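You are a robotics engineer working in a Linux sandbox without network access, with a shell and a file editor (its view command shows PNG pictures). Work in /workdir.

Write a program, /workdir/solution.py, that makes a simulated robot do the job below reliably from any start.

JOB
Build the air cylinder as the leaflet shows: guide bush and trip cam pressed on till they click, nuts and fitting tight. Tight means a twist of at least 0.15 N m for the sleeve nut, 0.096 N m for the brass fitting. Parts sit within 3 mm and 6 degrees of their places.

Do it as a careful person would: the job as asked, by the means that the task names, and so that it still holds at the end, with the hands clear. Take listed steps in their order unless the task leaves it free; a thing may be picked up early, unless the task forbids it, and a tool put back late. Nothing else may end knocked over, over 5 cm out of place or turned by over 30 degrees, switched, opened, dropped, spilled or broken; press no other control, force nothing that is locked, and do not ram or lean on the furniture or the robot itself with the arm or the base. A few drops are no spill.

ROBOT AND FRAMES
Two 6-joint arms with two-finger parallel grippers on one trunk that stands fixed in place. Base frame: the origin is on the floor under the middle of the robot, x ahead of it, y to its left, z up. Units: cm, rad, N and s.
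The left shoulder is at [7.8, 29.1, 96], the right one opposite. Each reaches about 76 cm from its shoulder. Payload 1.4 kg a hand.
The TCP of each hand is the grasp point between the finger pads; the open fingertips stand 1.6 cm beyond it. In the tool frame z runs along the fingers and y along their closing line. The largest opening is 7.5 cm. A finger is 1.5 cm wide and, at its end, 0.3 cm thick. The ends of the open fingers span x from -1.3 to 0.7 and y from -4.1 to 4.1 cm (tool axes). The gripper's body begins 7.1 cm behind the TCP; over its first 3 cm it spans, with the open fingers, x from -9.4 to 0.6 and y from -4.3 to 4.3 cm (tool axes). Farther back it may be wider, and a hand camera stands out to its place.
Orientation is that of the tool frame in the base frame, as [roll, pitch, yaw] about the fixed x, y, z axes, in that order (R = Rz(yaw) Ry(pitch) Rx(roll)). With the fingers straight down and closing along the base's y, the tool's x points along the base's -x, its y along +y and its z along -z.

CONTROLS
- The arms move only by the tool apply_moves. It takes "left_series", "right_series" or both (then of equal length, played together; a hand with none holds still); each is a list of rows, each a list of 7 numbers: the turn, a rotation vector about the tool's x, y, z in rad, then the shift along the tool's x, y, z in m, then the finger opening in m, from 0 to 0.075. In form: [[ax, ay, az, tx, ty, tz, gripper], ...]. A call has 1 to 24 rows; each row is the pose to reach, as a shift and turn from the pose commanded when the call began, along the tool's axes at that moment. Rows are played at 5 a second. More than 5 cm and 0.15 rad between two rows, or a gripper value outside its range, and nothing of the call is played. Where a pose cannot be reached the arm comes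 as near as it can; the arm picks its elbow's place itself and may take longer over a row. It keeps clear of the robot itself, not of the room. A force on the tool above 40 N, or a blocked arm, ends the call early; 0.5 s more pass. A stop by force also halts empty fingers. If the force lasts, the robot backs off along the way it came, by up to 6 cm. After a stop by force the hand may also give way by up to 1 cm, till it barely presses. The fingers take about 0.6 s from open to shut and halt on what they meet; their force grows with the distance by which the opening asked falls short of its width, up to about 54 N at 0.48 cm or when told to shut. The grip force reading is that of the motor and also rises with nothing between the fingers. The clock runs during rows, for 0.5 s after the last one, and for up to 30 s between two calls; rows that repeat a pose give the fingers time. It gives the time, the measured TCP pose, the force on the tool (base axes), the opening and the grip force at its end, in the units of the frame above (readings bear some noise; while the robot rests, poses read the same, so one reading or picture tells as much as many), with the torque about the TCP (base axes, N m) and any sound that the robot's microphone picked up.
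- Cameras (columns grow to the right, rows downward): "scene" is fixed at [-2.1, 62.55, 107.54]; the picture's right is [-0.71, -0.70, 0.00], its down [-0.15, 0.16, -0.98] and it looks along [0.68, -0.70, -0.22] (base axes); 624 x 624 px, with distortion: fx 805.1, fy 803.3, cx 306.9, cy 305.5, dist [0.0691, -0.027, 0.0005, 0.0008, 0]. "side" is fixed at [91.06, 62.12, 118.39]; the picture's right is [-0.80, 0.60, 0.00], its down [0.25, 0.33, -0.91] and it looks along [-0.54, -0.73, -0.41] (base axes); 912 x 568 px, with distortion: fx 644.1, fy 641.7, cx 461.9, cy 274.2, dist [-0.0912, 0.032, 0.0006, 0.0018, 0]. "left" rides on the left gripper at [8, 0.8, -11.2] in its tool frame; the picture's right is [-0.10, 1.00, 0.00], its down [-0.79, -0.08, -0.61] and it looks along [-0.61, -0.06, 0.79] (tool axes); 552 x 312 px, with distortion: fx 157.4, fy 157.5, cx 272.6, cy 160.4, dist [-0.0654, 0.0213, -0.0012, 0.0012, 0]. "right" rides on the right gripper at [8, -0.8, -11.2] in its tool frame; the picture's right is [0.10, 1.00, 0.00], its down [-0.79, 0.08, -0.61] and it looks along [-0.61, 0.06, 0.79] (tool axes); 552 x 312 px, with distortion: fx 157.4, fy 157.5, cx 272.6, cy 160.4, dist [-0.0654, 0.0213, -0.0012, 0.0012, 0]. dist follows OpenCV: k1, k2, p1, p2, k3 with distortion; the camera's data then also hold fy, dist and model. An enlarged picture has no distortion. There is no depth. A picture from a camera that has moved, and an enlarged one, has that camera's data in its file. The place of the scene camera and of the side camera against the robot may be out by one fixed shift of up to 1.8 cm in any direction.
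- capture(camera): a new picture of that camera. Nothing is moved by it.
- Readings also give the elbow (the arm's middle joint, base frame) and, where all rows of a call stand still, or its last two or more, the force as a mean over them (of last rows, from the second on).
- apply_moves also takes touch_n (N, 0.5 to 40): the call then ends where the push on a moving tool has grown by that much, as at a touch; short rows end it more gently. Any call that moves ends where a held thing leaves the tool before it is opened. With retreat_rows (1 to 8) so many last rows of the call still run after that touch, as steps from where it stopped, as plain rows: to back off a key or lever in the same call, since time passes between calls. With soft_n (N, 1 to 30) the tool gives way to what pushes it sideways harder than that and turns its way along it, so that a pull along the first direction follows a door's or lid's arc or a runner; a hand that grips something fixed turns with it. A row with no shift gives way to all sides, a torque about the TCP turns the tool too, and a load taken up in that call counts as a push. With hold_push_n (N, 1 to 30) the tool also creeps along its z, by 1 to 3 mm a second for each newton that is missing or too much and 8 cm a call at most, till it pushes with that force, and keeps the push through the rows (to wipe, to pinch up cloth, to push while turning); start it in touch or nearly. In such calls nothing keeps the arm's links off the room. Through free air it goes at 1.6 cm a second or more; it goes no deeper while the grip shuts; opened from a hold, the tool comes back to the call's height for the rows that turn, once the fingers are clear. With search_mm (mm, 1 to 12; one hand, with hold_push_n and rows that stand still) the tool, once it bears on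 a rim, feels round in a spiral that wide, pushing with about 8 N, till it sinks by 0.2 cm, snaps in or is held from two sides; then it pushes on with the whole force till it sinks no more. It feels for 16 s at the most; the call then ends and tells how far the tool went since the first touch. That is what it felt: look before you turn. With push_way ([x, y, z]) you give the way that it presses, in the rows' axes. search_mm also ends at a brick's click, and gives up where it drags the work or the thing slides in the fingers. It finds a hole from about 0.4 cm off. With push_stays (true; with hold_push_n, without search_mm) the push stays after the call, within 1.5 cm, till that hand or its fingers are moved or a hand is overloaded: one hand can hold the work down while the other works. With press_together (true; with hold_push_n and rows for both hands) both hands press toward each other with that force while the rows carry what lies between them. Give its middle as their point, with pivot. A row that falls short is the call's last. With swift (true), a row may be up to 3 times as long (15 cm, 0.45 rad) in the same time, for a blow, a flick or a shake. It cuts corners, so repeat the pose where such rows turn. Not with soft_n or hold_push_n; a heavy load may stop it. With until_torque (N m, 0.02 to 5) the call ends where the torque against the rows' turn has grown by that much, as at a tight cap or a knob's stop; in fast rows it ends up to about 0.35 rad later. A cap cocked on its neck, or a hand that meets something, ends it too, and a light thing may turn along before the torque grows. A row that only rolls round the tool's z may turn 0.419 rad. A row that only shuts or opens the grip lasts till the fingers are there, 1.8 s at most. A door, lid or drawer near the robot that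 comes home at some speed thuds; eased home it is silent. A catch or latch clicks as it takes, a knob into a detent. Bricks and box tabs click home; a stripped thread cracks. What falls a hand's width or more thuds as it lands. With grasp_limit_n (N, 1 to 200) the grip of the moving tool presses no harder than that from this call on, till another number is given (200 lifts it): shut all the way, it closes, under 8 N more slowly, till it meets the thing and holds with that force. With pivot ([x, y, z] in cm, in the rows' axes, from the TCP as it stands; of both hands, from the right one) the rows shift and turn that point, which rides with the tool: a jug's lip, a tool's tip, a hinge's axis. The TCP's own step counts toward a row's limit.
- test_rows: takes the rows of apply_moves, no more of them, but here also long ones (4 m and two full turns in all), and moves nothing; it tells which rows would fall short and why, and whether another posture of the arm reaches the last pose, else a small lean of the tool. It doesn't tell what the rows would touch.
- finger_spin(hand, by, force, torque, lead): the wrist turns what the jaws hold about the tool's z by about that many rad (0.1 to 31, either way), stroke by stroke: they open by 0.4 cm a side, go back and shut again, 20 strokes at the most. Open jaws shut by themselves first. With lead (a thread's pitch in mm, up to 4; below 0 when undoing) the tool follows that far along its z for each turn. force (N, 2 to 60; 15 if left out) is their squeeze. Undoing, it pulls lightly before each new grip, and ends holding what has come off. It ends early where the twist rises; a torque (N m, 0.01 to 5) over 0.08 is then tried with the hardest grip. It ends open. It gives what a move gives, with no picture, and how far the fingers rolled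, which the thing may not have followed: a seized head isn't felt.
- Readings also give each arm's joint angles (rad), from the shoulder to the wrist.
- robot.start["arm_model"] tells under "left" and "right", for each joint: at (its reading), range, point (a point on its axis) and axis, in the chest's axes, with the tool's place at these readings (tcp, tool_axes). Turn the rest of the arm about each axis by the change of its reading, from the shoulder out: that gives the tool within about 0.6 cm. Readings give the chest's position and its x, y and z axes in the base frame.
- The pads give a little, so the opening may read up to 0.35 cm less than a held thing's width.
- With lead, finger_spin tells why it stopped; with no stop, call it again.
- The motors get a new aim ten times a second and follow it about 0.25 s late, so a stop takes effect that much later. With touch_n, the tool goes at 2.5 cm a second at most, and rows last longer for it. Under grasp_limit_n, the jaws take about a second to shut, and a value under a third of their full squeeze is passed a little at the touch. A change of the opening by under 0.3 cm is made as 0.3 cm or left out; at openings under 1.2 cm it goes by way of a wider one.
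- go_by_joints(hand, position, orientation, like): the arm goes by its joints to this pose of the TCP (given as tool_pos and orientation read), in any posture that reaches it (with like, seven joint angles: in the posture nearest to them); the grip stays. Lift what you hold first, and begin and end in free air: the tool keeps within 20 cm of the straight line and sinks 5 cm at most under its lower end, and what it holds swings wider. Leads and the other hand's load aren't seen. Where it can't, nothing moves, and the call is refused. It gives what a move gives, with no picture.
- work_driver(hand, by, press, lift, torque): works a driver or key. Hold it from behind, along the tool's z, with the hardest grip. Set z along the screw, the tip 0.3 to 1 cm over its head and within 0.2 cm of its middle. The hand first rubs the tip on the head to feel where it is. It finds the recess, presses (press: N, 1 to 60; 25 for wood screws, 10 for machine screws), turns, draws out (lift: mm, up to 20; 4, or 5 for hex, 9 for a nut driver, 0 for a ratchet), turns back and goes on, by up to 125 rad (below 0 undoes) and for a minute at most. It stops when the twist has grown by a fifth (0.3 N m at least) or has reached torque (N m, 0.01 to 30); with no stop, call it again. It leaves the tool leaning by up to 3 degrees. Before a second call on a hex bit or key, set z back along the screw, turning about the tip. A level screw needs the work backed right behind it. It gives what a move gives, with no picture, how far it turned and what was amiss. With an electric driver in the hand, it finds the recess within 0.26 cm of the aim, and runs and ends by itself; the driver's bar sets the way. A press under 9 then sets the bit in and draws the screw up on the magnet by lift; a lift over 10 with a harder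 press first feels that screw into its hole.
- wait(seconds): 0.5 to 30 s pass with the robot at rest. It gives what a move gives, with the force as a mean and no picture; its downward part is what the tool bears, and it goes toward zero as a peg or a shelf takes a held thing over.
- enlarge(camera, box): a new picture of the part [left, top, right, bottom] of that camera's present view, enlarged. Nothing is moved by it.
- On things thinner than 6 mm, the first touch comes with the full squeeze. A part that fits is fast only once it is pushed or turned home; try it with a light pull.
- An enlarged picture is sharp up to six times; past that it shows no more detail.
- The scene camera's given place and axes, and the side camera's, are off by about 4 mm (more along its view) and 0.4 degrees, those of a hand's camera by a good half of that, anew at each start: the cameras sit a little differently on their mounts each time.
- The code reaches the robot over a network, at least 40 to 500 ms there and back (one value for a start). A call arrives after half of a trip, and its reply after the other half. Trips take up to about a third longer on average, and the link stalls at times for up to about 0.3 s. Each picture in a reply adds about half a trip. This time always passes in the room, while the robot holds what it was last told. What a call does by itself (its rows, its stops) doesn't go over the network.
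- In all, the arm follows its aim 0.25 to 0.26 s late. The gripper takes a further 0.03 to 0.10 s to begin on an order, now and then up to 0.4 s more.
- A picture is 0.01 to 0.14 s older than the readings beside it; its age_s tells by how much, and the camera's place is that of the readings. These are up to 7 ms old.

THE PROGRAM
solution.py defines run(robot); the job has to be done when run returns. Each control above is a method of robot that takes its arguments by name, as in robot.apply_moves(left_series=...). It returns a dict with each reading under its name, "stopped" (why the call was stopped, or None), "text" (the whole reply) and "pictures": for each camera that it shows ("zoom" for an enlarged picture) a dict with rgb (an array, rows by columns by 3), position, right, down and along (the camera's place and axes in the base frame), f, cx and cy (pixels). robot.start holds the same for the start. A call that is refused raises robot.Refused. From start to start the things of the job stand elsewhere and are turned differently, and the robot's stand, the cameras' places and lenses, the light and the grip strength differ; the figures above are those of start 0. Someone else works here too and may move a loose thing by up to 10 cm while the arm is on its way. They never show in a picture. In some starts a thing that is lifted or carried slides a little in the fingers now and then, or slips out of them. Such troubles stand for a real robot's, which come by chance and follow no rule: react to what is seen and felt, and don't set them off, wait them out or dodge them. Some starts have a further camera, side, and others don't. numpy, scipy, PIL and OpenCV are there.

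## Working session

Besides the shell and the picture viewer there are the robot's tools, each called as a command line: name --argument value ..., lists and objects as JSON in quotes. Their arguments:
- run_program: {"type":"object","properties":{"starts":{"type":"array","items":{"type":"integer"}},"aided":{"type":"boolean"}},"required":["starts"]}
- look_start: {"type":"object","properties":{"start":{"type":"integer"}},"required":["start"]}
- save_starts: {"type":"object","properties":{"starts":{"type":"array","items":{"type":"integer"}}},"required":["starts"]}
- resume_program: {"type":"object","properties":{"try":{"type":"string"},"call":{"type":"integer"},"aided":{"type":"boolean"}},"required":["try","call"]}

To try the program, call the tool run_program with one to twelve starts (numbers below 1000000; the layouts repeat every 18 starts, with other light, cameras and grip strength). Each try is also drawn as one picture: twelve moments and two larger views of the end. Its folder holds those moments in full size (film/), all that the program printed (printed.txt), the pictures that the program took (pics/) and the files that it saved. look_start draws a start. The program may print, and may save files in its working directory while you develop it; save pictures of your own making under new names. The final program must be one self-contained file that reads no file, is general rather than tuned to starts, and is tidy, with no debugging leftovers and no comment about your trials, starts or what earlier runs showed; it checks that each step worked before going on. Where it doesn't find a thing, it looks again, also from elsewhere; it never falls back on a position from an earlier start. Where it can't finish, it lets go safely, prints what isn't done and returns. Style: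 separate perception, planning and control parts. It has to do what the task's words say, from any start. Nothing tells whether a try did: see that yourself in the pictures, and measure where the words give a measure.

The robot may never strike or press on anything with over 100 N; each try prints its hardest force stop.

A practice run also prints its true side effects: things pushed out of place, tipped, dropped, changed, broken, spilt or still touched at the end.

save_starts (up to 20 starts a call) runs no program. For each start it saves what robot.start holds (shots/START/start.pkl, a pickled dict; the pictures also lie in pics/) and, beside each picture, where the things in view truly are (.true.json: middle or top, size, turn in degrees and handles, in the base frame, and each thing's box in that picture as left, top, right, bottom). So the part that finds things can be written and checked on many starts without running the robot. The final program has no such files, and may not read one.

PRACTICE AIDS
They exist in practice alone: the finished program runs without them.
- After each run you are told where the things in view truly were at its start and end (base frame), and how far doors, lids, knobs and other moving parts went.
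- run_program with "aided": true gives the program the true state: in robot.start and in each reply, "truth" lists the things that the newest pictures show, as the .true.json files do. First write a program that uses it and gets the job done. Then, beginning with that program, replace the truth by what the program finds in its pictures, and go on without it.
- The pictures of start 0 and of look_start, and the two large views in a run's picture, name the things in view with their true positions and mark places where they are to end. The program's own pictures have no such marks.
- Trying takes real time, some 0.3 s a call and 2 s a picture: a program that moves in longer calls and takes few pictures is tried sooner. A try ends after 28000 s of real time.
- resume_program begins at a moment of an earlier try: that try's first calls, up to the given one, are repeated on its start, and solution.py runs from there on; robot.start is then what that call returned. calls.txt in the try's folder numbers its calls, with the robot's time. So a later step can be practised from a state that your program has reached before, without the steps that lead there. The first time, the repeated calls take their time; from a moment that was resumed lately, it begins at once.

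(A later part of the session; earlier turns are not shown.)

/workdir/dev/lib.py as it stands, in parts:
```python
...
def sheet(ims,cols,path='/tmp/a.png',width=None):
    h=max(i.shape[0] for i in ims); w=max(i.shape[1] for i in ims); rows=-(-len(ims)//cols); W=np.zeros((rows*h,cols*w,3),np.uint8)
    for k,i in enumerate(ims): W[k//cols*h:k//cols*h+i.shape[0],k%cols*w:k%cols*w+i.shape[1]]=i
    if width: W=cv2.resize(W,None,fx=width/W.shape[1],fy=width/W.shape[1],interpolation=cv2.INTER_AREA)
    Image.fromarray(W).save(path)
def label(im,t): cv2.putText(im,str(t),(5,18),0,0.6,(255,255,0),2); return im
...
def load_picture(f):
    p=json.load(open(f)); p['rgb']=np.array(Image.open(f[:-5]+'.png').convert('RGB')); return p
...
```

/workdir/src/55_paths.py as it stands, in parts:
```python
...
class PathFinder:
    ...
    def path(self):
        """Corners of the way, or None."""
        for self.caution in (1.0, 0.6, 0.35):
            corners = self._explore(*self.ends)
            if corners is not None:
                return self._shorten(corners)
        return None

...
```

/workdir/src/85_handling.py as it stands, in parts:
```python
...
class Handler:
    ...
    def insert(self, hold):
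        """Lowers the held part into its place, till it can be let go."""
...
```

```bash
cd /workdir; cat src/85_handling.py src/90_job.py src/80_survey.py
```

```text
# =============================================================================================
# Control: taking parts up and setting them down
# =============================================================================================

def carried_along(kind, old, new, free_tilt=0.0):
    """The least rigid motion that takes a part from one pose to one like another; a tilt up to free_tilt is left."""
    turn = rotation_vector(swing(old[:3, 2], new[:3, 2]))
    matrix = rotation(turn * max(0.0, 1 - free_tilt / (norm(turn) + 1e-9)))
    if not kind.round:
        x, y, _ = new[:3, :3].T @ matrix @ old[:3, 0]
        matrix = rotation(new[:3, 2] * (np.pi / 4 - (np.arctan2(y, x) + np.pi / 4) % (np.pi / 2))) @ matrix
    return shifted(turned(np.eye(4), matrix, old[:3, 3]), new[:3, 3] - old[:3, 3])


class Handler:
    """Takes parts up, and sets them down under the cameras' guidance."""

    TOUCH, DOWN, CENTRED = 15, 0.22, 0.11

    def __init__(self, scene, surveyor, inspector):
        self.scene, self.surveyor, self.inspector = scene, surveyor, inspector

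    def go_over(self, hold):
        self.surveyor.go(hold.arm, hold.arm.kinematics.angles(hold.top), hold.opening)

    @contextlib.contextmanager
    def visit(self, hold):
        """Brings the hand over a hold, and up from it again whatever happens there."""
        arm = hold.arm
        try:
            self.go_over(hold)
            yield arm
        except Setback:
            arm.shunned.append(hold.tool)
            raise
        finally:
            way_up = hold.top[:3, 3] - arm.pose[:3, 3]
            if way_up[2] > 0.3 and norm(way_up[:2]) < 3:
                if not arm.held:
                    arm.open(hold.opening)
                arm.glide(shifted(arm.pose, Z_AXIS * way_up[2]), step=0.9)

    def see_under(self, hold, part, poses):
        """Finds how a part lies under the hand that is over a hold."""
        if not self.inspector.look(hold.arm, part, poses):
            self.inspector.look_again(hold.arm, part, poses)
            self.go_over(hold)
            self.inspector.look(hold.arm, part, [part.pose])

    def reach(self, hold, tool, tolerance):
        """Takes the open hand from over a hold down to about that hold."""
        arm = hold.arm
        if hold.rise > 3:
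            arm.glide(shifted(tool, Z_AXIS * hold.rise))
        arm.glide(shifted(tool, -Z_AXIS * 0.07), step=0.5, touch_n=self.TOUCH)
        if arm.pose[2, 3] - tool[2, 3] > 0.4:
            raise Setback("the fingers met something on their way down")
        arm.settle(tool, tolerance)

    def take(self, part, hold):
        """Takes a part up, unless it proves to lie otherwise than the hold was planned for. Tells whether it did."""
        kind, planned = part.kind, part.pose
        with self.visit(hold) as arm:
            self.see_under(hold, part, [planned] + [planned @ FLIP] * (kind in (NUT, BUSH, CAM, FITTING)))
            change = carried_along(kind, planned, part.pose)
            if norm(transform(change, hold.tool[:3, 3]) - hold.tool[:3, 3]) > 0.3 or change[:3, :3].trace() < 2.99:
                return False
            change = change @ frame(planned[:3, 3] - hold.station.pose[:3, 3])
            self.reach(hold, change @ hold.tool, (0.12, 0.12, 0.09 if kind.height < 2 else 0.15))
            held_pose = inverse(arm.pose) @ change @ hold.station.pose
            held_pose[1, 3] = (inverse(hold.tool) @ hold.station.pose)[1, 3]
            if not arm.shut(kind.squeeze, hold.width):
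                part.doubted = True
                raise Setback(f"the fingers did not close on the {kind.name}")
            arm.held, arm.held_pose, arm.good_grip, part.pose = part, held_pose, True, None
        return True

    def aim(self, hold):
        """The pose of the tool that brings the held part to a station, as the part now sits in the fingers."""
        arm, station = hold.arm, hold.station
        tool = carried_along(station.kind, hold.tool @ arm.held_pose, station.pose, 0.04 / station.kind.height) @ hold.tool
        if not is_free(arm, tool, hold.width, station.room, -0.1, 0.02):
            raise Setback(f"the {station.kind.name} has moved in the fingers")
        return tool

    def deliver(self, hold):
        """Takes the held part to a station, lets it go there and sees where it has come to rest."""
        part, place = hold.arm.held, hold.station.place
        with self.visit(hold) as arm:
            if not self.inspector.see_held(arm, place) and place:
                arm.good_grip, part.misses = False, part.misses + 1
                raise Setback(f"the {part.kind.name} cannot be made out in the fingers")
            if place:
                self.insert(hold)
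                part.insertions += 1
            else:
                self.lower(hold)
            part.pose, arm.held = arm.pose @ arm.held_pose, None
            arm.open(hold.opening)
        if place:
            heights = [0, part.pose[2, 3] - place.rest[2, 3], place.depth]
            poses = [shifted(place.rest, Z_AXIS * height) for index, height in enumerate(heights)
                     if all(abs(height - other) > 0.4 for other in heights[:index])]
        else:
            poses = [part.pose]
        if self.inspector.look(arm, part, poses, 0.25, 0.1):
            return
        if place and part.kind is SPRING and heights[1] < place.caught:
            part.inspected = True  # It is round the rod, and has sunk out of sight into the barrel.
        else:
            self.inspector.look_again(arm, part, poses)

    def lower(self, hold):
        """Stands the held part on the mat."""
        arm, tool = hold.arm, self.aim(hold)
        arm.glide(shifted(tool, Z_AXIS * 0.3), step=0.5, touch_n=self.TOUCH)
        if not arm.stop:
            arm.settle(shifted(tool, Z_AXIS * 0.3), (0.3, 0.3, 0.15))
            arm.glide(tool)

    def insert(self, hold):
        """Lowers the held part into its place, till it can be let go."""
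        arm, place, goal = hold.arm, hold.station.place, hold.station.pose
        drop, foot = goal[2, 3] - place.rest[2, 3], -Z_AXIS * place.kind.height / 2
        entry = max(place.depth - drop, 0) + 0.3
        if hold.rise - entry > 3:
            arm.glide(shifted(self.aim(hold), Z_AXIS * (entry + 0.8)), step=0.8)
            self.inspector.see_held(arm, place, 0.1, 0.03)
        for attempt in range(4):
            tool, offset = self.aim(hold), self.scene.guide_offset(place)
            over = shifted(tool, offset + Z_AXIS * entry)
            low = shifted(tool, offset * min(1, drop / place.depth) - Z_AXIS * 0.2 * (place.travel > 0))
            arm.glide(shifted(over, Z_AXIS * 0.5), shifted(over, Z_AXIS * 0.25), over, step=0.7)
            arm.settle(over, (0.06, 0.06, 0.25), transform(arm.held_pose, foot))
            arm.glide(low, step=0.5, touch_n=self.TOUCH)
            stirred = arm.pose[2, 3] - tool[2, 3] > self.DOWN
            if stirred:
                self.stir(arm, low, 0.15 + 0.08 * attempt)
            elif drop > place.caught:
                arm.settle(low, (0.06, 0.06, 0.25), transform(arm.held_pose, foot))
            self.inspector.see_held(arm, None, 0.15, 0.05)
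            miss = transform(arm.pose @ arm.held_pose, foot) - transform(goal, foot) - offset
            down, caught, centred = miss[2] < self.DOWN, drop + miss[2] < place.caught, norm(miss[:2]) < self.CENTRED
            note("insert", attempt, "miss", miss, "stirred", stirred, "caught", caught, "F", arm.reading("wrist_force"))
            if (caught and (down or stirred)) or (centred and (down or attempt > 1)):
                return
        arm.good_grip = False
        raise Setback(f"the {place.kind.name} does not go in")

    def stir(self, arm, low, radius):
        """Moves a part that is held up on its way down round in a spiral, bearing on it lightly, and then on down."""
        bearing = shifted(low, Z_AXIS * max(0.0, arm.pose[2, 3] - 0.3 - low[2, 3]))
        arm.glide(*(shifted(bearing, heading(step * np.pi / 4) * radius * min(1, step / 8)) for step in range(17)), bearing)
        arm.glide(low, step=0.3, touch_n=self.TOUCH)


# =============================================================================================
# The job
# =============================================================================================

class Job:
    """Builds the cylinder step by step. A step that meets a setback is taken up again from what is then seen."""

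    ATTEMPTS, MOVES = 10, 8

    def __init__(self, robot):
        pictures = robot.start["pictures"]
        kit_origin = find_kit([View(camera, picture, camera_pose(picture)) for camera, picture in pictures.items()])
        self.rig, self.scene = Rig(robot, kit_origin), Scene()
        eyes = Eyes(self.rig, self.scene)
        self.surveyor = Surveyor(self.rig, eyes, self.scene, kit_origin)
        self.inspector = Inspector(eyes, self.scene, self.surveyor)
        self.handler = Handler(self.scene, self.surveyor, self.inspector)
        self.fastener = Fastener(self.rig, self.scene, self.handler, self.inspector)
        self.clicks_before = {}

    def steps(self):
        """What is to be done, in the leaflet's order, as words and an action."""
        steps, nuts = [("look over the table", self.surveyor.survey)], [p for p in PLACES if p.kind is NUT]
        for place in PLACES:
            name, action = place.kind.name, self.put_in
            if place.twist:
                words, action = f"screw on a {name}", self.screw_on
            elif place.travel:
                words, action = f"press on the {name}", self.press_on
            else:
                words = f"put in a {name}"
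            steps.append((words, functools.partial(action, place)))
            if place is nuts[-1]:
                steps += [("tighten a sleeve nut", functools.partial(self.tighten, nuts[index]))
                          for index in (3, 0, 1, 2) * 2]
        return steps + [("take the hands clear", self.clear_away)]

    def carry_out(self, action):
        """Takes a step, again and again if need be. Tells whether it worked."""
        for _ in range(self.ATTEMPTS):
            try:
                action()
                return True
            except Setback as setback:
                print(f"Setback: {setback}.")
                note("SETBACK", setback)
        return False

    def loose_part_for(self, place):
        """The loose part that lies nearest to a place. While any part is missing, the table is looked over first."""
        def known():
            return [part for part in self.scene.loose() if part.kind is place.kind and part.pose is not None]

        if self.scene.needs_search() or not known():
            self.surveyor.survey()
        if not known():
            raise Setback(f"no {place.kind.name} is to be seen")
        return min(known(), key=lambda part: norm(part.pose[:3, 3] - place.pose[:3, 3]))

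    def is_in(self, part, place, leniency):
        """Tells whether a loose part is seen to rest in a place, and if so notes that."""
        if place.misfit(part.pose) < leniency and not part.inspected:
            nearer = min(self.rig.arms, key=lambda arm: norm(transform(arm.kinematics.base, arm.chain.base)))
            self.inspector.look_again(nearer, part, [part.pose])
        part.place = place if place.misfit(part.pose) < leniency else None
        note("misfit", part.kind.name, "%.2f" % place.misfit(part.pose), "IN" if part.place else "")
        return part.place is place

    def put_in(self, place):
        """Brings a part to rest in a place, unless one is there. Gives that part."""
        for _ in range(self.MOVES):
            arm = self.rig.holder()
            part = self.scene.part_in(place) or (arm.held if arm else self.loose_part_for(place))
            if part.place or (not arm and self.is_in(part, place, 0.75 + 0.25 * max(1, part.insertions))):
                return part
            carriage = Carriage(place, self.rig.arms, self.scene.bodies(part))
            source, target = ((None, carriage.from_hand(arm, arm.good_grip)) if arm
                              else carriage.first_move(part.pose) or (None, None))
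            if not target:
                if not arm and self.is_in(part, place, 2.5):
                    return part
                part.doubted = not arm
                raise Setback(f"no way is found to bring the {part.kind.name} to its place")
            if arm or self.handler.take(part, source):
                self.handler.deliver(target)
        raise Setback(f"the {place.kind.name} is not yet in its place")

    def press_on(self, place):
        clicks = self.clicks_before.setdefault(place, self.rig.clicks)
        part = self.put_in(place)
        if self.rig.clicks == clicks:
            self.fastener.press(part)

    def screw_on(self, place):
        part = self.put_in(place)
        (self.fastener.run_down if place.kind is NUT else self.fastener.tighten)(part)

    def tighten(self, place):
        self.fastener.tighten(self.put_in(place))

    def clear_away(self):
        """Sets down what a hand still holds, and parks both arms."""
        arm = self.rig.holder()
        if arm:
            place = next(place for place in PLACES if place.kind is arm.held.kind)
            hold = Carriage(place, self.rig.arms, self.scene.bodies()).from_hand(arm, to_place=False)
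            if hold:
                self.handler.deliver(hold)
        for arm in self.rig.arms:
            self.surveyor.park(arm)


def run(robot):
    job = Job(robot)
    steps = job.steps()
    for index, (words, action) in enumerate(steps):
        note("STEP", index, words)
        trace_step(job, index)
        if not job.carry_out(action):
            job.carry_out(job.clear_away)
            print("Not done:", "; ".join(words for words, _ in steps[index:]) + ".")
            return
    print("The cylinder is built.")


# =============================================================================================
# Control: looking over the table, and at single parts
# =============================================================================================

class Surveyor:
    """Takes the arms about the table, and keeps the scene up to date from their cameras."""

    AREA = grid(np.arange(-24, 22, 2), np.arange(-34, 35, 2))
    COLUMN = grid((-4, 0, 4), (-8, -4, 0, 4), range(2, 20, 3))
    OUTLOOKS = [((-12, 16, 0), (0.35, -0.1, -1)), ((0, 16, 0), (0.1, -0.6, -1)), ((6, 14, 0), (0.7, 0.1, -1))]

    def __init__(self, rig, eyes, scene, kit_origin):
        self.rig, self.eyes, self.scene, self.kit_origin = rig, eyes, scene, kit_origin
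        pictures = rig.robot.start["pictures"]
        self.cameras = [camera for camera in pictures if camera not in ("left", "right")]
        places = [np.array(pictures[camera]["position"]) - kit_origin for camera in self.cameras]
        watched = np.vstack([self.AREA[::3], grid(range(-6, 7, 2), range(-6, 7, 2), [15])])
        self.parking = {arm: parking_angles(arm.body, places, watched) for arm in rig.arms}
        table_things = Shape().add_box((-25, 30), (-50, 60), (-1, 15)).add_box((18, 40), (-25, 25), (-1, 28))
        trunk = Shape().add_box((-8, 17.5), (-45, 45), (78, 88)).add_box((-5, 5), (-5, 5), (80, 160))
        self.unexplored = [(table_things, np.eye(4)), (trunk, frame(-kit_origin))]
        self.uncalibrated, self.random = list(rig.arms), np.random.default_rng(0)

    def obstacles(self, arm):
        return Obstacles([*self.unexplored, (MAT, np.eye(4)), (TABLE, np.eye(4)), *self.scene.bodies(),
                          *self.rig.other(arm).bodies()])

    def go(self, arm, angles, opening=FULL_OPENING):
        """Takes an arm to a posture, with the other one parked; if it is empty, with an opening."""
        self.park(self.rig.other(arm))
        obstacles = self.obstacles(arm)
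        if not arm.held and abs(opening - arm.opening) > 0.15:
            if any(obstacles.clearance(arm.body.finger_clouds(arm.pose, width)) < 0.3
                   for width in np.linspace(arm.opening, opening, 6)):
                self.park(arm)
            arm.open(opening)
        arm.travel(angles, obstacles)

    def park(self, arm):
        if np.abs(arm.angles - self.parking[arm]).max() > 0.15:
            arm.travel(self.parking[arm], self.obstacles(arm))

    def look_from(self, arm, target, distance, direction, occluders=()):
        """Takes a hand's camera to where it sees a point along about a direction. Tells whether it could."""
        self.park(self.rig.other(arm))
        angles = viewpoint(arm.body, arm.mount, target, distance, direction, self.obstacles(arm), occluders)
        if angles is not None:
            self.go(arm, angles)
        return angles is not None

    def hand_views(self, arm, again):
        """Views of an arm's half of the table; when they are taken again, from other places and of the cylinder too."""
        mirror, views = np.array([1, np.sign(arm.chain.base[1]), 1]), []
        for target, direction in self.OUTLOOKS:
            shift, turn = self.random.uniform(-1, 1, (2, 3)) * [[4, 4, 0], [0.25, 0.25, 0]] * again
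            if self.look_from(arm, target * mirror + shift, 38, direction * mirror + turn):
                if arm in self.uncalibrated:
                    self.eyes.calibrate_mount(arm)
                    self.uncalibrated.remove(arm)
                    arm.open(FULL_OPENING)
                views += self.eyes.from_hand(arm, lambda wide: tiles(wide, self.AREA, 3, 4))
        if again and self.look_from(arm, Z_AXIS * 9, 28, (0.5, -0.6, -0.8) * mirror):
            views += self.eyes.from_hand(arm, lambda wide: [box_around(wide, self.COLUMN)])
        self.park(arm)
        return views

    def survey(self):
        """Looks over the whole table with all cameras."""
        views = [view for arm in self.rig.arms for view in self.hand_views(arm, again=not self.unexplored)]
        for camera in self.cameras:
            views += self.eyes.overview(camera, self.kit_origin, self.AREA)
        if self.unexplored:
            self.scene.room += find_room(views, self.kit_origin)
            self.unexplored = []
        else:
            views += self.eyes.from_fixed(self.COLUMN)
        trace_survey(self, views)
        self.scene.update(views)


class Inspector:
    """Finds from close by how a part lies, or how it sits in the fingers."""

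    def __init__(self, eyes, scene, surveyor):
        self.eyes, self.scene, self.surveyor = eyes, scene, surveyor

    @staticmethod
    def least_merit(part):
        """How clear a part's edges have to be; less so for one that has been hard to find."""
        return max(0.35, 0.58 - 0.06 * part.misses)

    @staticmethod
    def around(kind, poses, slack):
        return np.vstack([transform(pose, kind.corners + slack * unit(kind.corners)) for pose in poses])

    def look(self, arm, part, poses, shift=0.15, turn=0.06):
        """Looks for a part that should be near one of some poses, and notes where it is. Tells whether it was seen."""
        part.pose = poses[0]
        views = self.eyes.on(arm, self.around(part.kind, poses, 0.6 + 1.5 * shift))
        pose, merit = likeliest(part.kind, poses, views, self.scene.bodies(part), shift, turn)
        note("lying", part.kind.name, "merit %.2f" % merit, difference(pose, poses[0]), trace_truth(part.kind, pose))
        part.inspected = merit > self.least_merit(part)
        part.pose = pose if part.inspected else poses[0]
        return part.inspected

    def look_again(self, arm, part, poses):
        """Looks for a part from elsewhere and in a wider round. If it isn't there, it has to be searched for."""
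        centre = poses[0][:3, 3]
        way = centre - (arm.pose @ arm.mount)[:3, 3]
        direction = heading(np.arctan2(way[1], way[0]) - np.copysign(0.8, arm.chain.base[1])) * 0.7 - Z_AXIS
        self.surveyor.look_from(arm, centre, 20, direction, self.scene.bodies(part))
        if not self.look(arm, part, poses, 0.45, 0.2):
            part.doubted, part.misses = True, part.misses + 1
            raise Setback(f"the {part.kind.name} is not where it should be")

    def see_held(self, arm, place=None, shift=0.3, turn=0.1):
        """Finds how the held part sits in the fingers, and how the guide to a place stands. Tells whether it was seen."""
        part, guide = arm.held, place and self.scene.guide_to(place)
        points = self.around(part.kind, [arm.pose @ arm.held_pose], 0.8)
        if guide:
            points = np.vstack([points, circle_points(guide.kind.width / 2 + 0.6, 8) + Z_AXIS * (place.mouth - 1)])
        views, tool = self.eyes.on(arm, points), arm.pose
        for spreads in (((shift, 0.1, shift), (0.03, turn, 0.03)), ((0.6, 0.2, 0.6), 0.3)):
            fit, merit = refit(part.kind, tool @ arm.held_pose, views, self.scene.bodies(), *spreads, tool[:3, :3])
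            note("held", part.kind.name, "merit %.2f n %d" % (merit, fit.expected), difference(inverse(tool) @ fit.pose, arm.held_pose), trace_truth(part.kind, fit.pose))
            if merit > self.least_merit(part):
                arm.held_pose = inverse(tool) @ fit.pose
                break
        else:
            return False
        if guide:
            fit, merit = refit(guide.kind, guide.pose, views, [*self.scene.bodies(guide), (part.kind.shape, fit.pose)],
                               0.1, 0.015)
            note("guide", guide.kind.name, "merit %.2f n %d" % (merit, fit.expected), difference(fit.pose, guide.pose), trace_truth(guide.kind, fit.pose))
            guide.pose = fit.pose if merit > self.least_merit(guide) else guide.pose
        return True
```

```bash
cd /workdir; export OMP_NUM_THREADS=1; ls runs/021_start6/pics | head -40; sed -n 1,80p dev/lib.py; cat dev/note.py
```

```text
308_zoom.json
308_zoom.png
310_left.json
310_left.png
311_zoom.json
311_zoom.png
312_zoom.json
312_zoom.png
313_zoom.json
313_zoom.png
322_zoom.json
322_zoom.png
323_zoom.json
323_zoom.png
325_zoom.json
325_zoom.png
326_zoom.json
326_zoom.png
328_zoom.json
328_zoom.png
329_zoom.json
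329_zoom.png
335_zoom.json
335_zoom.png
336_zoom.json
336_zoom.png
338_zoom.json
338_zoom.png
340_zoom.json
340_zoom.png
import sys, glob, pickle, json, time, os
from PIL import Image
for _f in sorted(glob.glob('/workdir/src/*.py')): exec(compile(open(_f).read(),_f,'exec'))
np.set_printoptions(precision=3,suppress=True,linewidth=200)
def dots(view,X,im=None,scale=1,col=(255,0,255),r=10):
    if im is None: im=cv2.resize(view.rgb,None,fx=scale,fy=scale,interpolation=cv2.INTER_CUBIC)
    for u in (view.project(X)+0.5)*scale-0.5:
        if abs(u).max()<5e3: cv2.circle(im,(int(round(u[0]*16)),int(round(u[1]*16))),r,col,-1,cv2.LINE_AA,4)
    return im
def show(view,bodies,scale=1,im=None,col=(255,0,255),px=5,occ=()):
    for b in bodies:
        X,_=visible_edges(view,*b,[o for o in list(bodies)+list(occ) if o is not b],np.clip(px/scale/view.scale_at(b[1][:3,3]),0.04,0.8)); im=dots(view,X,im,scale,col)
    return im
def sheet(ims,cols,path='/tmp/a.png',width=None):
    h=max(i.shape[0] for i in ims); w=max(i.shape[1] for i in ims); rows=-(-len(ims)//cols); W=np.zeros((rows*h,cols*w,3),np.uint8)
    for k,i in enumerate(ims): W[k//cols*h:k//cols*h+i.shape[0],k%cols*w:k%cols*w+i.shape[1]]=i
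    if width: W=cv2.resize(W,None,fx=width/W.shape[1],fy=width/W.shape[1],interpolation=cv2.INTER_AREA)
    Image.fromarray(W).save(path)
def label(im,t): cv2.putText(im,str(t),(5,18),0,0.6,(255,255,0),2); return im
def shot(s):
    st=pickle.load(open(f'/workdir/shots/{s}/start.pkl','rb')); T={}
    for c in st['pictures']:
        for t in json.load(open(f'/workdir/shots/{s}/pics/000_{c}.true.json'))['things']: T[(t['name'],tuple(t['centre']))]=t
    tr=list(T.values()); o=np.mean([t['centre'] for t in tr if 'washer' in t['name']],0)+[12.5,0,-1.1]
    return st,tr,o
KINDS={'buffer ring':RING,'cylinder barrel':BARREL,'rodded piston':PISTON,'return spring':SPRING,'front cap':CAP,'guide bush':BUSH,'nylon washer':WASHER,'sleeve nut':NUT,'trip cam':CAM,'brass fitting':FITTING}
def rpose(r,h): return frame(r[h+'_tool_pos'],Rotation.from_euler('xyz',r[h+'_orientation']).as_matrix())
def crop(V,X,rad,out=200,bodies=()):
    u=V.project(X); s=max(8,rad*V.scale_at(X)); k=out/(2*s)
    im=cv2.warpAffine(V.rgb,np.array([[k,0,out/2-k*u[0]],[0,k,out/2-k*u[1]]]),(out,out),flags=cv2.INTER_CUBIC)
    for b in bodies:
        P,_=visible_edges(V,*b,[],rad/25)
        for q in (V.project(P)-u)*k+out/2:
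            if abs(q).max()<2e3: cv2.circle(im,(int(q[0]*16),int(q[1]*16)),8,(255,0,255),-1,cv2.LINE_AA,4)
    return im
def note(*a): print(*a)
def trace_fit(*a): pass
def dict_view(d):
    bl=[]
    for hs,p in d['blockers']:
        s=Shape()
        for h in hs: s.add_hull(h)
        bl.append((s,p))
    return View(d['camera'],d,d['pose'],bl)
def survey(s):
    d=pickle.load(open(glob.glob(f'/workdir/runs/0[01]?_start{s}/survey.pkl')[-1] if s not in(19,31) else f'/workdir/runs/009_start{s}/survey.pkl','rb'))
    return d,[dict_view(v) for v in d['views']]
def trace_way(c,w): c.log=w
def trace_found(f,found):
    f.log=[(round(float(m),2),p[:3,3].round(1).tolist(),p[:3,2].round(1).tolist()) for p,m in found]; return f.log
def run_pictures(run):
    """call number -> (name, lazy picture)"""
    d=f'/workdir/runs/{run}'; fs=sorted((f for f in glob.glob(d+'/pics/*.json') if not os.path.basename(f).startswith('000')),key=lambda f:int(os.path.basename(f).split('_')[0]))
    ns=[int(l.split()[0]) for l in open(d+'/calls.txt') if l.split()[-1] in('capture','enlarge')]
    assert abs(len(fs)-len(ns))<2,(len(fs),len(ns)); return dict(zip(ns,fs))
def load_picture(f):
    p=json.load(open(f)); p['rgb']=np.array(Image.open(f[:-5]+'.png').convert('RGB')); return p
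def load_job(path,robot=None):
    names={'buffer ring': RING, 'cylinder barrel': BARREL, 'rodded piston': PISTON, 'return spring': SPRING, 'front cap': CAP,'guide bush': BUSH, 'nylon washer': WASHER, 'sleeve nut': NUT, 'trip cam': CAM, 'brass fitting': FITTING}
    shared=dict(enumerate([*names.values(), *[k.shape for k in names.values()], FIXTURE, SHIRTS, TRUNK, TRAY, LEAFLET, MAT, TABLE, PALM,*FINGERS.values(), *PLACES]))
    class U(pickle.Unpickler):
        def persistent_load(self,key): return robot if key=='robot' else globals()[key[6:]] if key.startswith('class ') else shared[int(key)]
    return U(open(path,'rb')).load()


import time as _time, pickle, os
_T0 = _time.time()
np.set_printoptions(precision=3, suppress=True, linewidth=220)
_LOG = open("log.txt", "w")
_CALLS = open("trace.txt", "w")
_REPLIES = open("replies.pkl", "wb")
_N = [0, 0, 0.0]
_NAMES = {'buffer ring': RING, 'cylinder barrel': BARREL, 'rodded piston': PISTON, 'return spring': SPRING, 'front cap': CAP,
          'guide bush': BUSH, 'nylon washer': WASHER, 'sleeve nut': NUT, 'trip cam': CAM, 'brass fitting': FITTING}
_TRUTH = {}
os.makedirs("fits", exist_ok=True)


def note(*words):
    print("%4.0f %4.0f #%d" % (_time.time() - _T0, _N[2], _N[0]), *words, file=_LOG, flush=True)


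def trace_call(rig, control, arguments, reply):
    _N[0] += 1
    _N[2] = reply.get("time_s", _N[2])
    if reply.get("truth"):
        _TRUTH["now"] = reply["truth"]
    if "origin" not in _TRUTH and rig.robot.start.get("truth"):
        _TRUTH["origin"] = np.mean([t['centre'] for t in rig.robot.start["truth"] if 'washer' in t['name']], 0) + [12.5, 0, -1.1]
    pickle.dump((_N[0], control, arguments, {k: v for k, v in reply.items() if k not in ("pictures", "text")},
                 {arm.side: arm.command for arm in rig.arms}), _REPLIES)
    _REPLIES.flush()
    if control in ("capture", "enlarge"):
        return
    known = ("stopped", "text", "time_s", "pictures", "truth", "chest")
    extra = {k: v for k, v in reply.items() if not k.startswith(("left_", "right_") + known) and 'joints allow' not in k and k != 'stops so far'}
    side = "left" if "left_series" in arguments or arguments.get("hand") == "left" else "right"
    rows = arguments.get(side + "_series", [])
    print(_N[0], _N[2], control, side, len(rows), np.array(rows[-1:]).ravel() * [1, 1, 1, 100, 100, 100, 100] if rows else "",
          {k: v for k, v in arguments.items() if "series" not in k}, "pos", reply.get(side + "_tool_pos"), "F", reply.get(side + "_wrist_force"),
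          "T", reply.get(side + "_torque"), "w", reply.get(side + "_grip_width"), reply.get(side + "_gripper_force"), reply["stopped"], extra, file=_CALLS, flush=True)
    if reply["stopped"] or extra:
        note("   reply:", reply["stopped"], extra)


def trace_truth(kind, pose, arm=None):
    if "origin" not in _TRUTH or "now" not in _TRUTH:
        return ""
    things = [t for t in _TRUTH["now"] if _NAMES.get(t["name"]) is kind]
    if not things:
        return "truth: none"
    t = min(things, key=lambda t: norm(t["centre"] - _TRUTH["origin"] - pose[:3, 3]))
    extra = {k: v for k, v in t.items() if k not in ("name", "centre", "size", "yaw", "tilt", "foot_top_z", "box")}
    if arm:
        return "| true %s yaw %s tilt %s %s" % ((t["centre"] - _TRUTH["origin"]).round(2), t.get("yaw"), t.get("tilt"), extra or "")
    return "| at %s tilt %.1f | true %s tilt %s" % (pose[:3, 3].round(2), np.degrees(np.arccos(np.clip(pose[2, 2], -1, 1))), (t["centre"] - _TRUTH["origin"]).round(2), t.get("tilt"))


def trace_way(carriage, way):
    carriage.log = way


def trace_found(finder, found):
    return [(round(float(m), 2), p[:3, 3].round(1).tolist(), p[:3, 2].round(1).tolist()) for p, m in found]


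def trace_survey(surveyor, views):
    if _N[0] > 70:
        with open("survey_%d.pkl" % _N[0], "wb") as f:
            pickle.dump(dict(views=[view_dict(v) for v in views], room=[p for _, p in surveyor.scene.room],
                             parts=[(p.kind.name, p.pose, p.place is not None) for p in surveyor.scene.parts],
                             truth=_TRUTH.get("now"), origin=_TRUTH.get("origin")), f)


def trace_step(job, index):
    save_state(job, str(index))


def trace_fit(kind, fit, views):
    tiles_ = []
    for V in views[:4]:
        X, out = fit.pose[:3, 3], 260
        u, k = V.project(X), out / (2 * max(8, (kind.radius + 1.0) * V.scale_at(X)))
        im = cv2.warpAffine(V.rgb, np.array([[k, 0, out / 2 - k * u[0]], [0, k, out / 2 - k * u[1]]]), (out, out), flags=cv2.INTER_CUBIC)
        for q in (V.project(visible_edges(V, kind.shape, fit.pose, [], kind.radius / 12)[0]) - u) * k + out / 2:
            if abs(q).max() < 2e3:
                cv2.circle(im, (int(q[0] * 16), int(q[1] * 16)), 8, (255, 0, 255), -1, cv2.LINE_AA, 4)
        tiles_.append(im)
    if tiles_:
        im = np.hstack(tiles_)
        cv2.putText(im, "%d %.2f" % (_N[0], fit.share / kind.clarity), (3, 14), 0, 0.5, (255, 255, 0), 1)
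        cv2.imwrite("fits/%04d.jpg" % _N[0], im[..., ::-1])


def describe(h):
    g = inverse(h.station.pose) @ h.tool
    lean = np.degrees(np.arctan2(g[:3, 2] @ cross(g[:3, 1], Z_AXIS), -g[2, 2]))
    return '[%s t%d l%d r%.0f c%.1f at %s]' % (h.arm.side[0], np.degrees(np.arccos(-h.tool[2, 2])), round(lean), h.rise, h.cost, h.station.pose[:3, 3].round(1))


def view_dict(v):
    return dict(camera=v.camera, rgb=v.rgb, pose=v.pose, f=v.focal[0], fy=v.focal[1], cx=v.centre[0] + .5, cy=v.centre[1] + .5,
                dist=v.distortion, blockers=[([h.corners for h in s.hulls], p) for s, p in v.blockers])


_SHARED = dict(enumerate([*_NAMES.values(), *[k.shape for k in _NAMES.values()], FIXTURE, SHIRTS, TRUNK, TRAY, LEAFLET, MAT, TABLE, PALM,
                          *FINGERS.values(), *PLACES]))


def save_state(job, name):
    class P(pickle.Pickler):
        def persistent_id(self, obj):
            if obj is job.rig.robot:
                return "robot"
            if isinstance(obj, type) and globals().get(obj.__name__) is obj:
                return "class " + obj.__name__
            return next((str(i) for i, o in _SHARED.items() if o is obj), None)
    job.rig.readings.pop("pictures", None)
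    with open("state_%s_%d.pkl" % (name, _N[0]), "wb") as f:
        P(f).dump((job, _TRUTH, _N))
    note("STATE", name)


def load_state(robot, path):
    class U(pickle.Unpickler):
        def persistent_load(self, key):
            return robot if key == "robot" else globals()[key[6:]] if key.startswith("class ") else _SHARED[int(key)]
    job, truth, n = U(open(path, "rb")).load()
    _TRUTH.update(truth)
    _N[:] = n
    job.rig.readings = dict(robot.start)
    for arm in job.rig.arms:
        arm.command, arm.asked_opening, arm.trim = arm.read_pose, min(arm.opening, FULL_OPENING), np.zeros(6)
    return job
```

```bash
cd /workdir; export OMP_NUM_THREADS=1; python3 - <<'E'
import sys; sys.path.insert(0,'dev')
from lib import *
ims=[]
for n in (311,312,313,322,323,335,336):
    p=load_picture(f'runs/021_start6/pics/{n}_zoom.json'); im=p['rgb']; ims.append(label(cv2.resize(im,None,fx=480/im.shape[1],fy=480/im.shape[1]).copy(),n))
sheet(ims,4)
E
```

```text
(no output)
```

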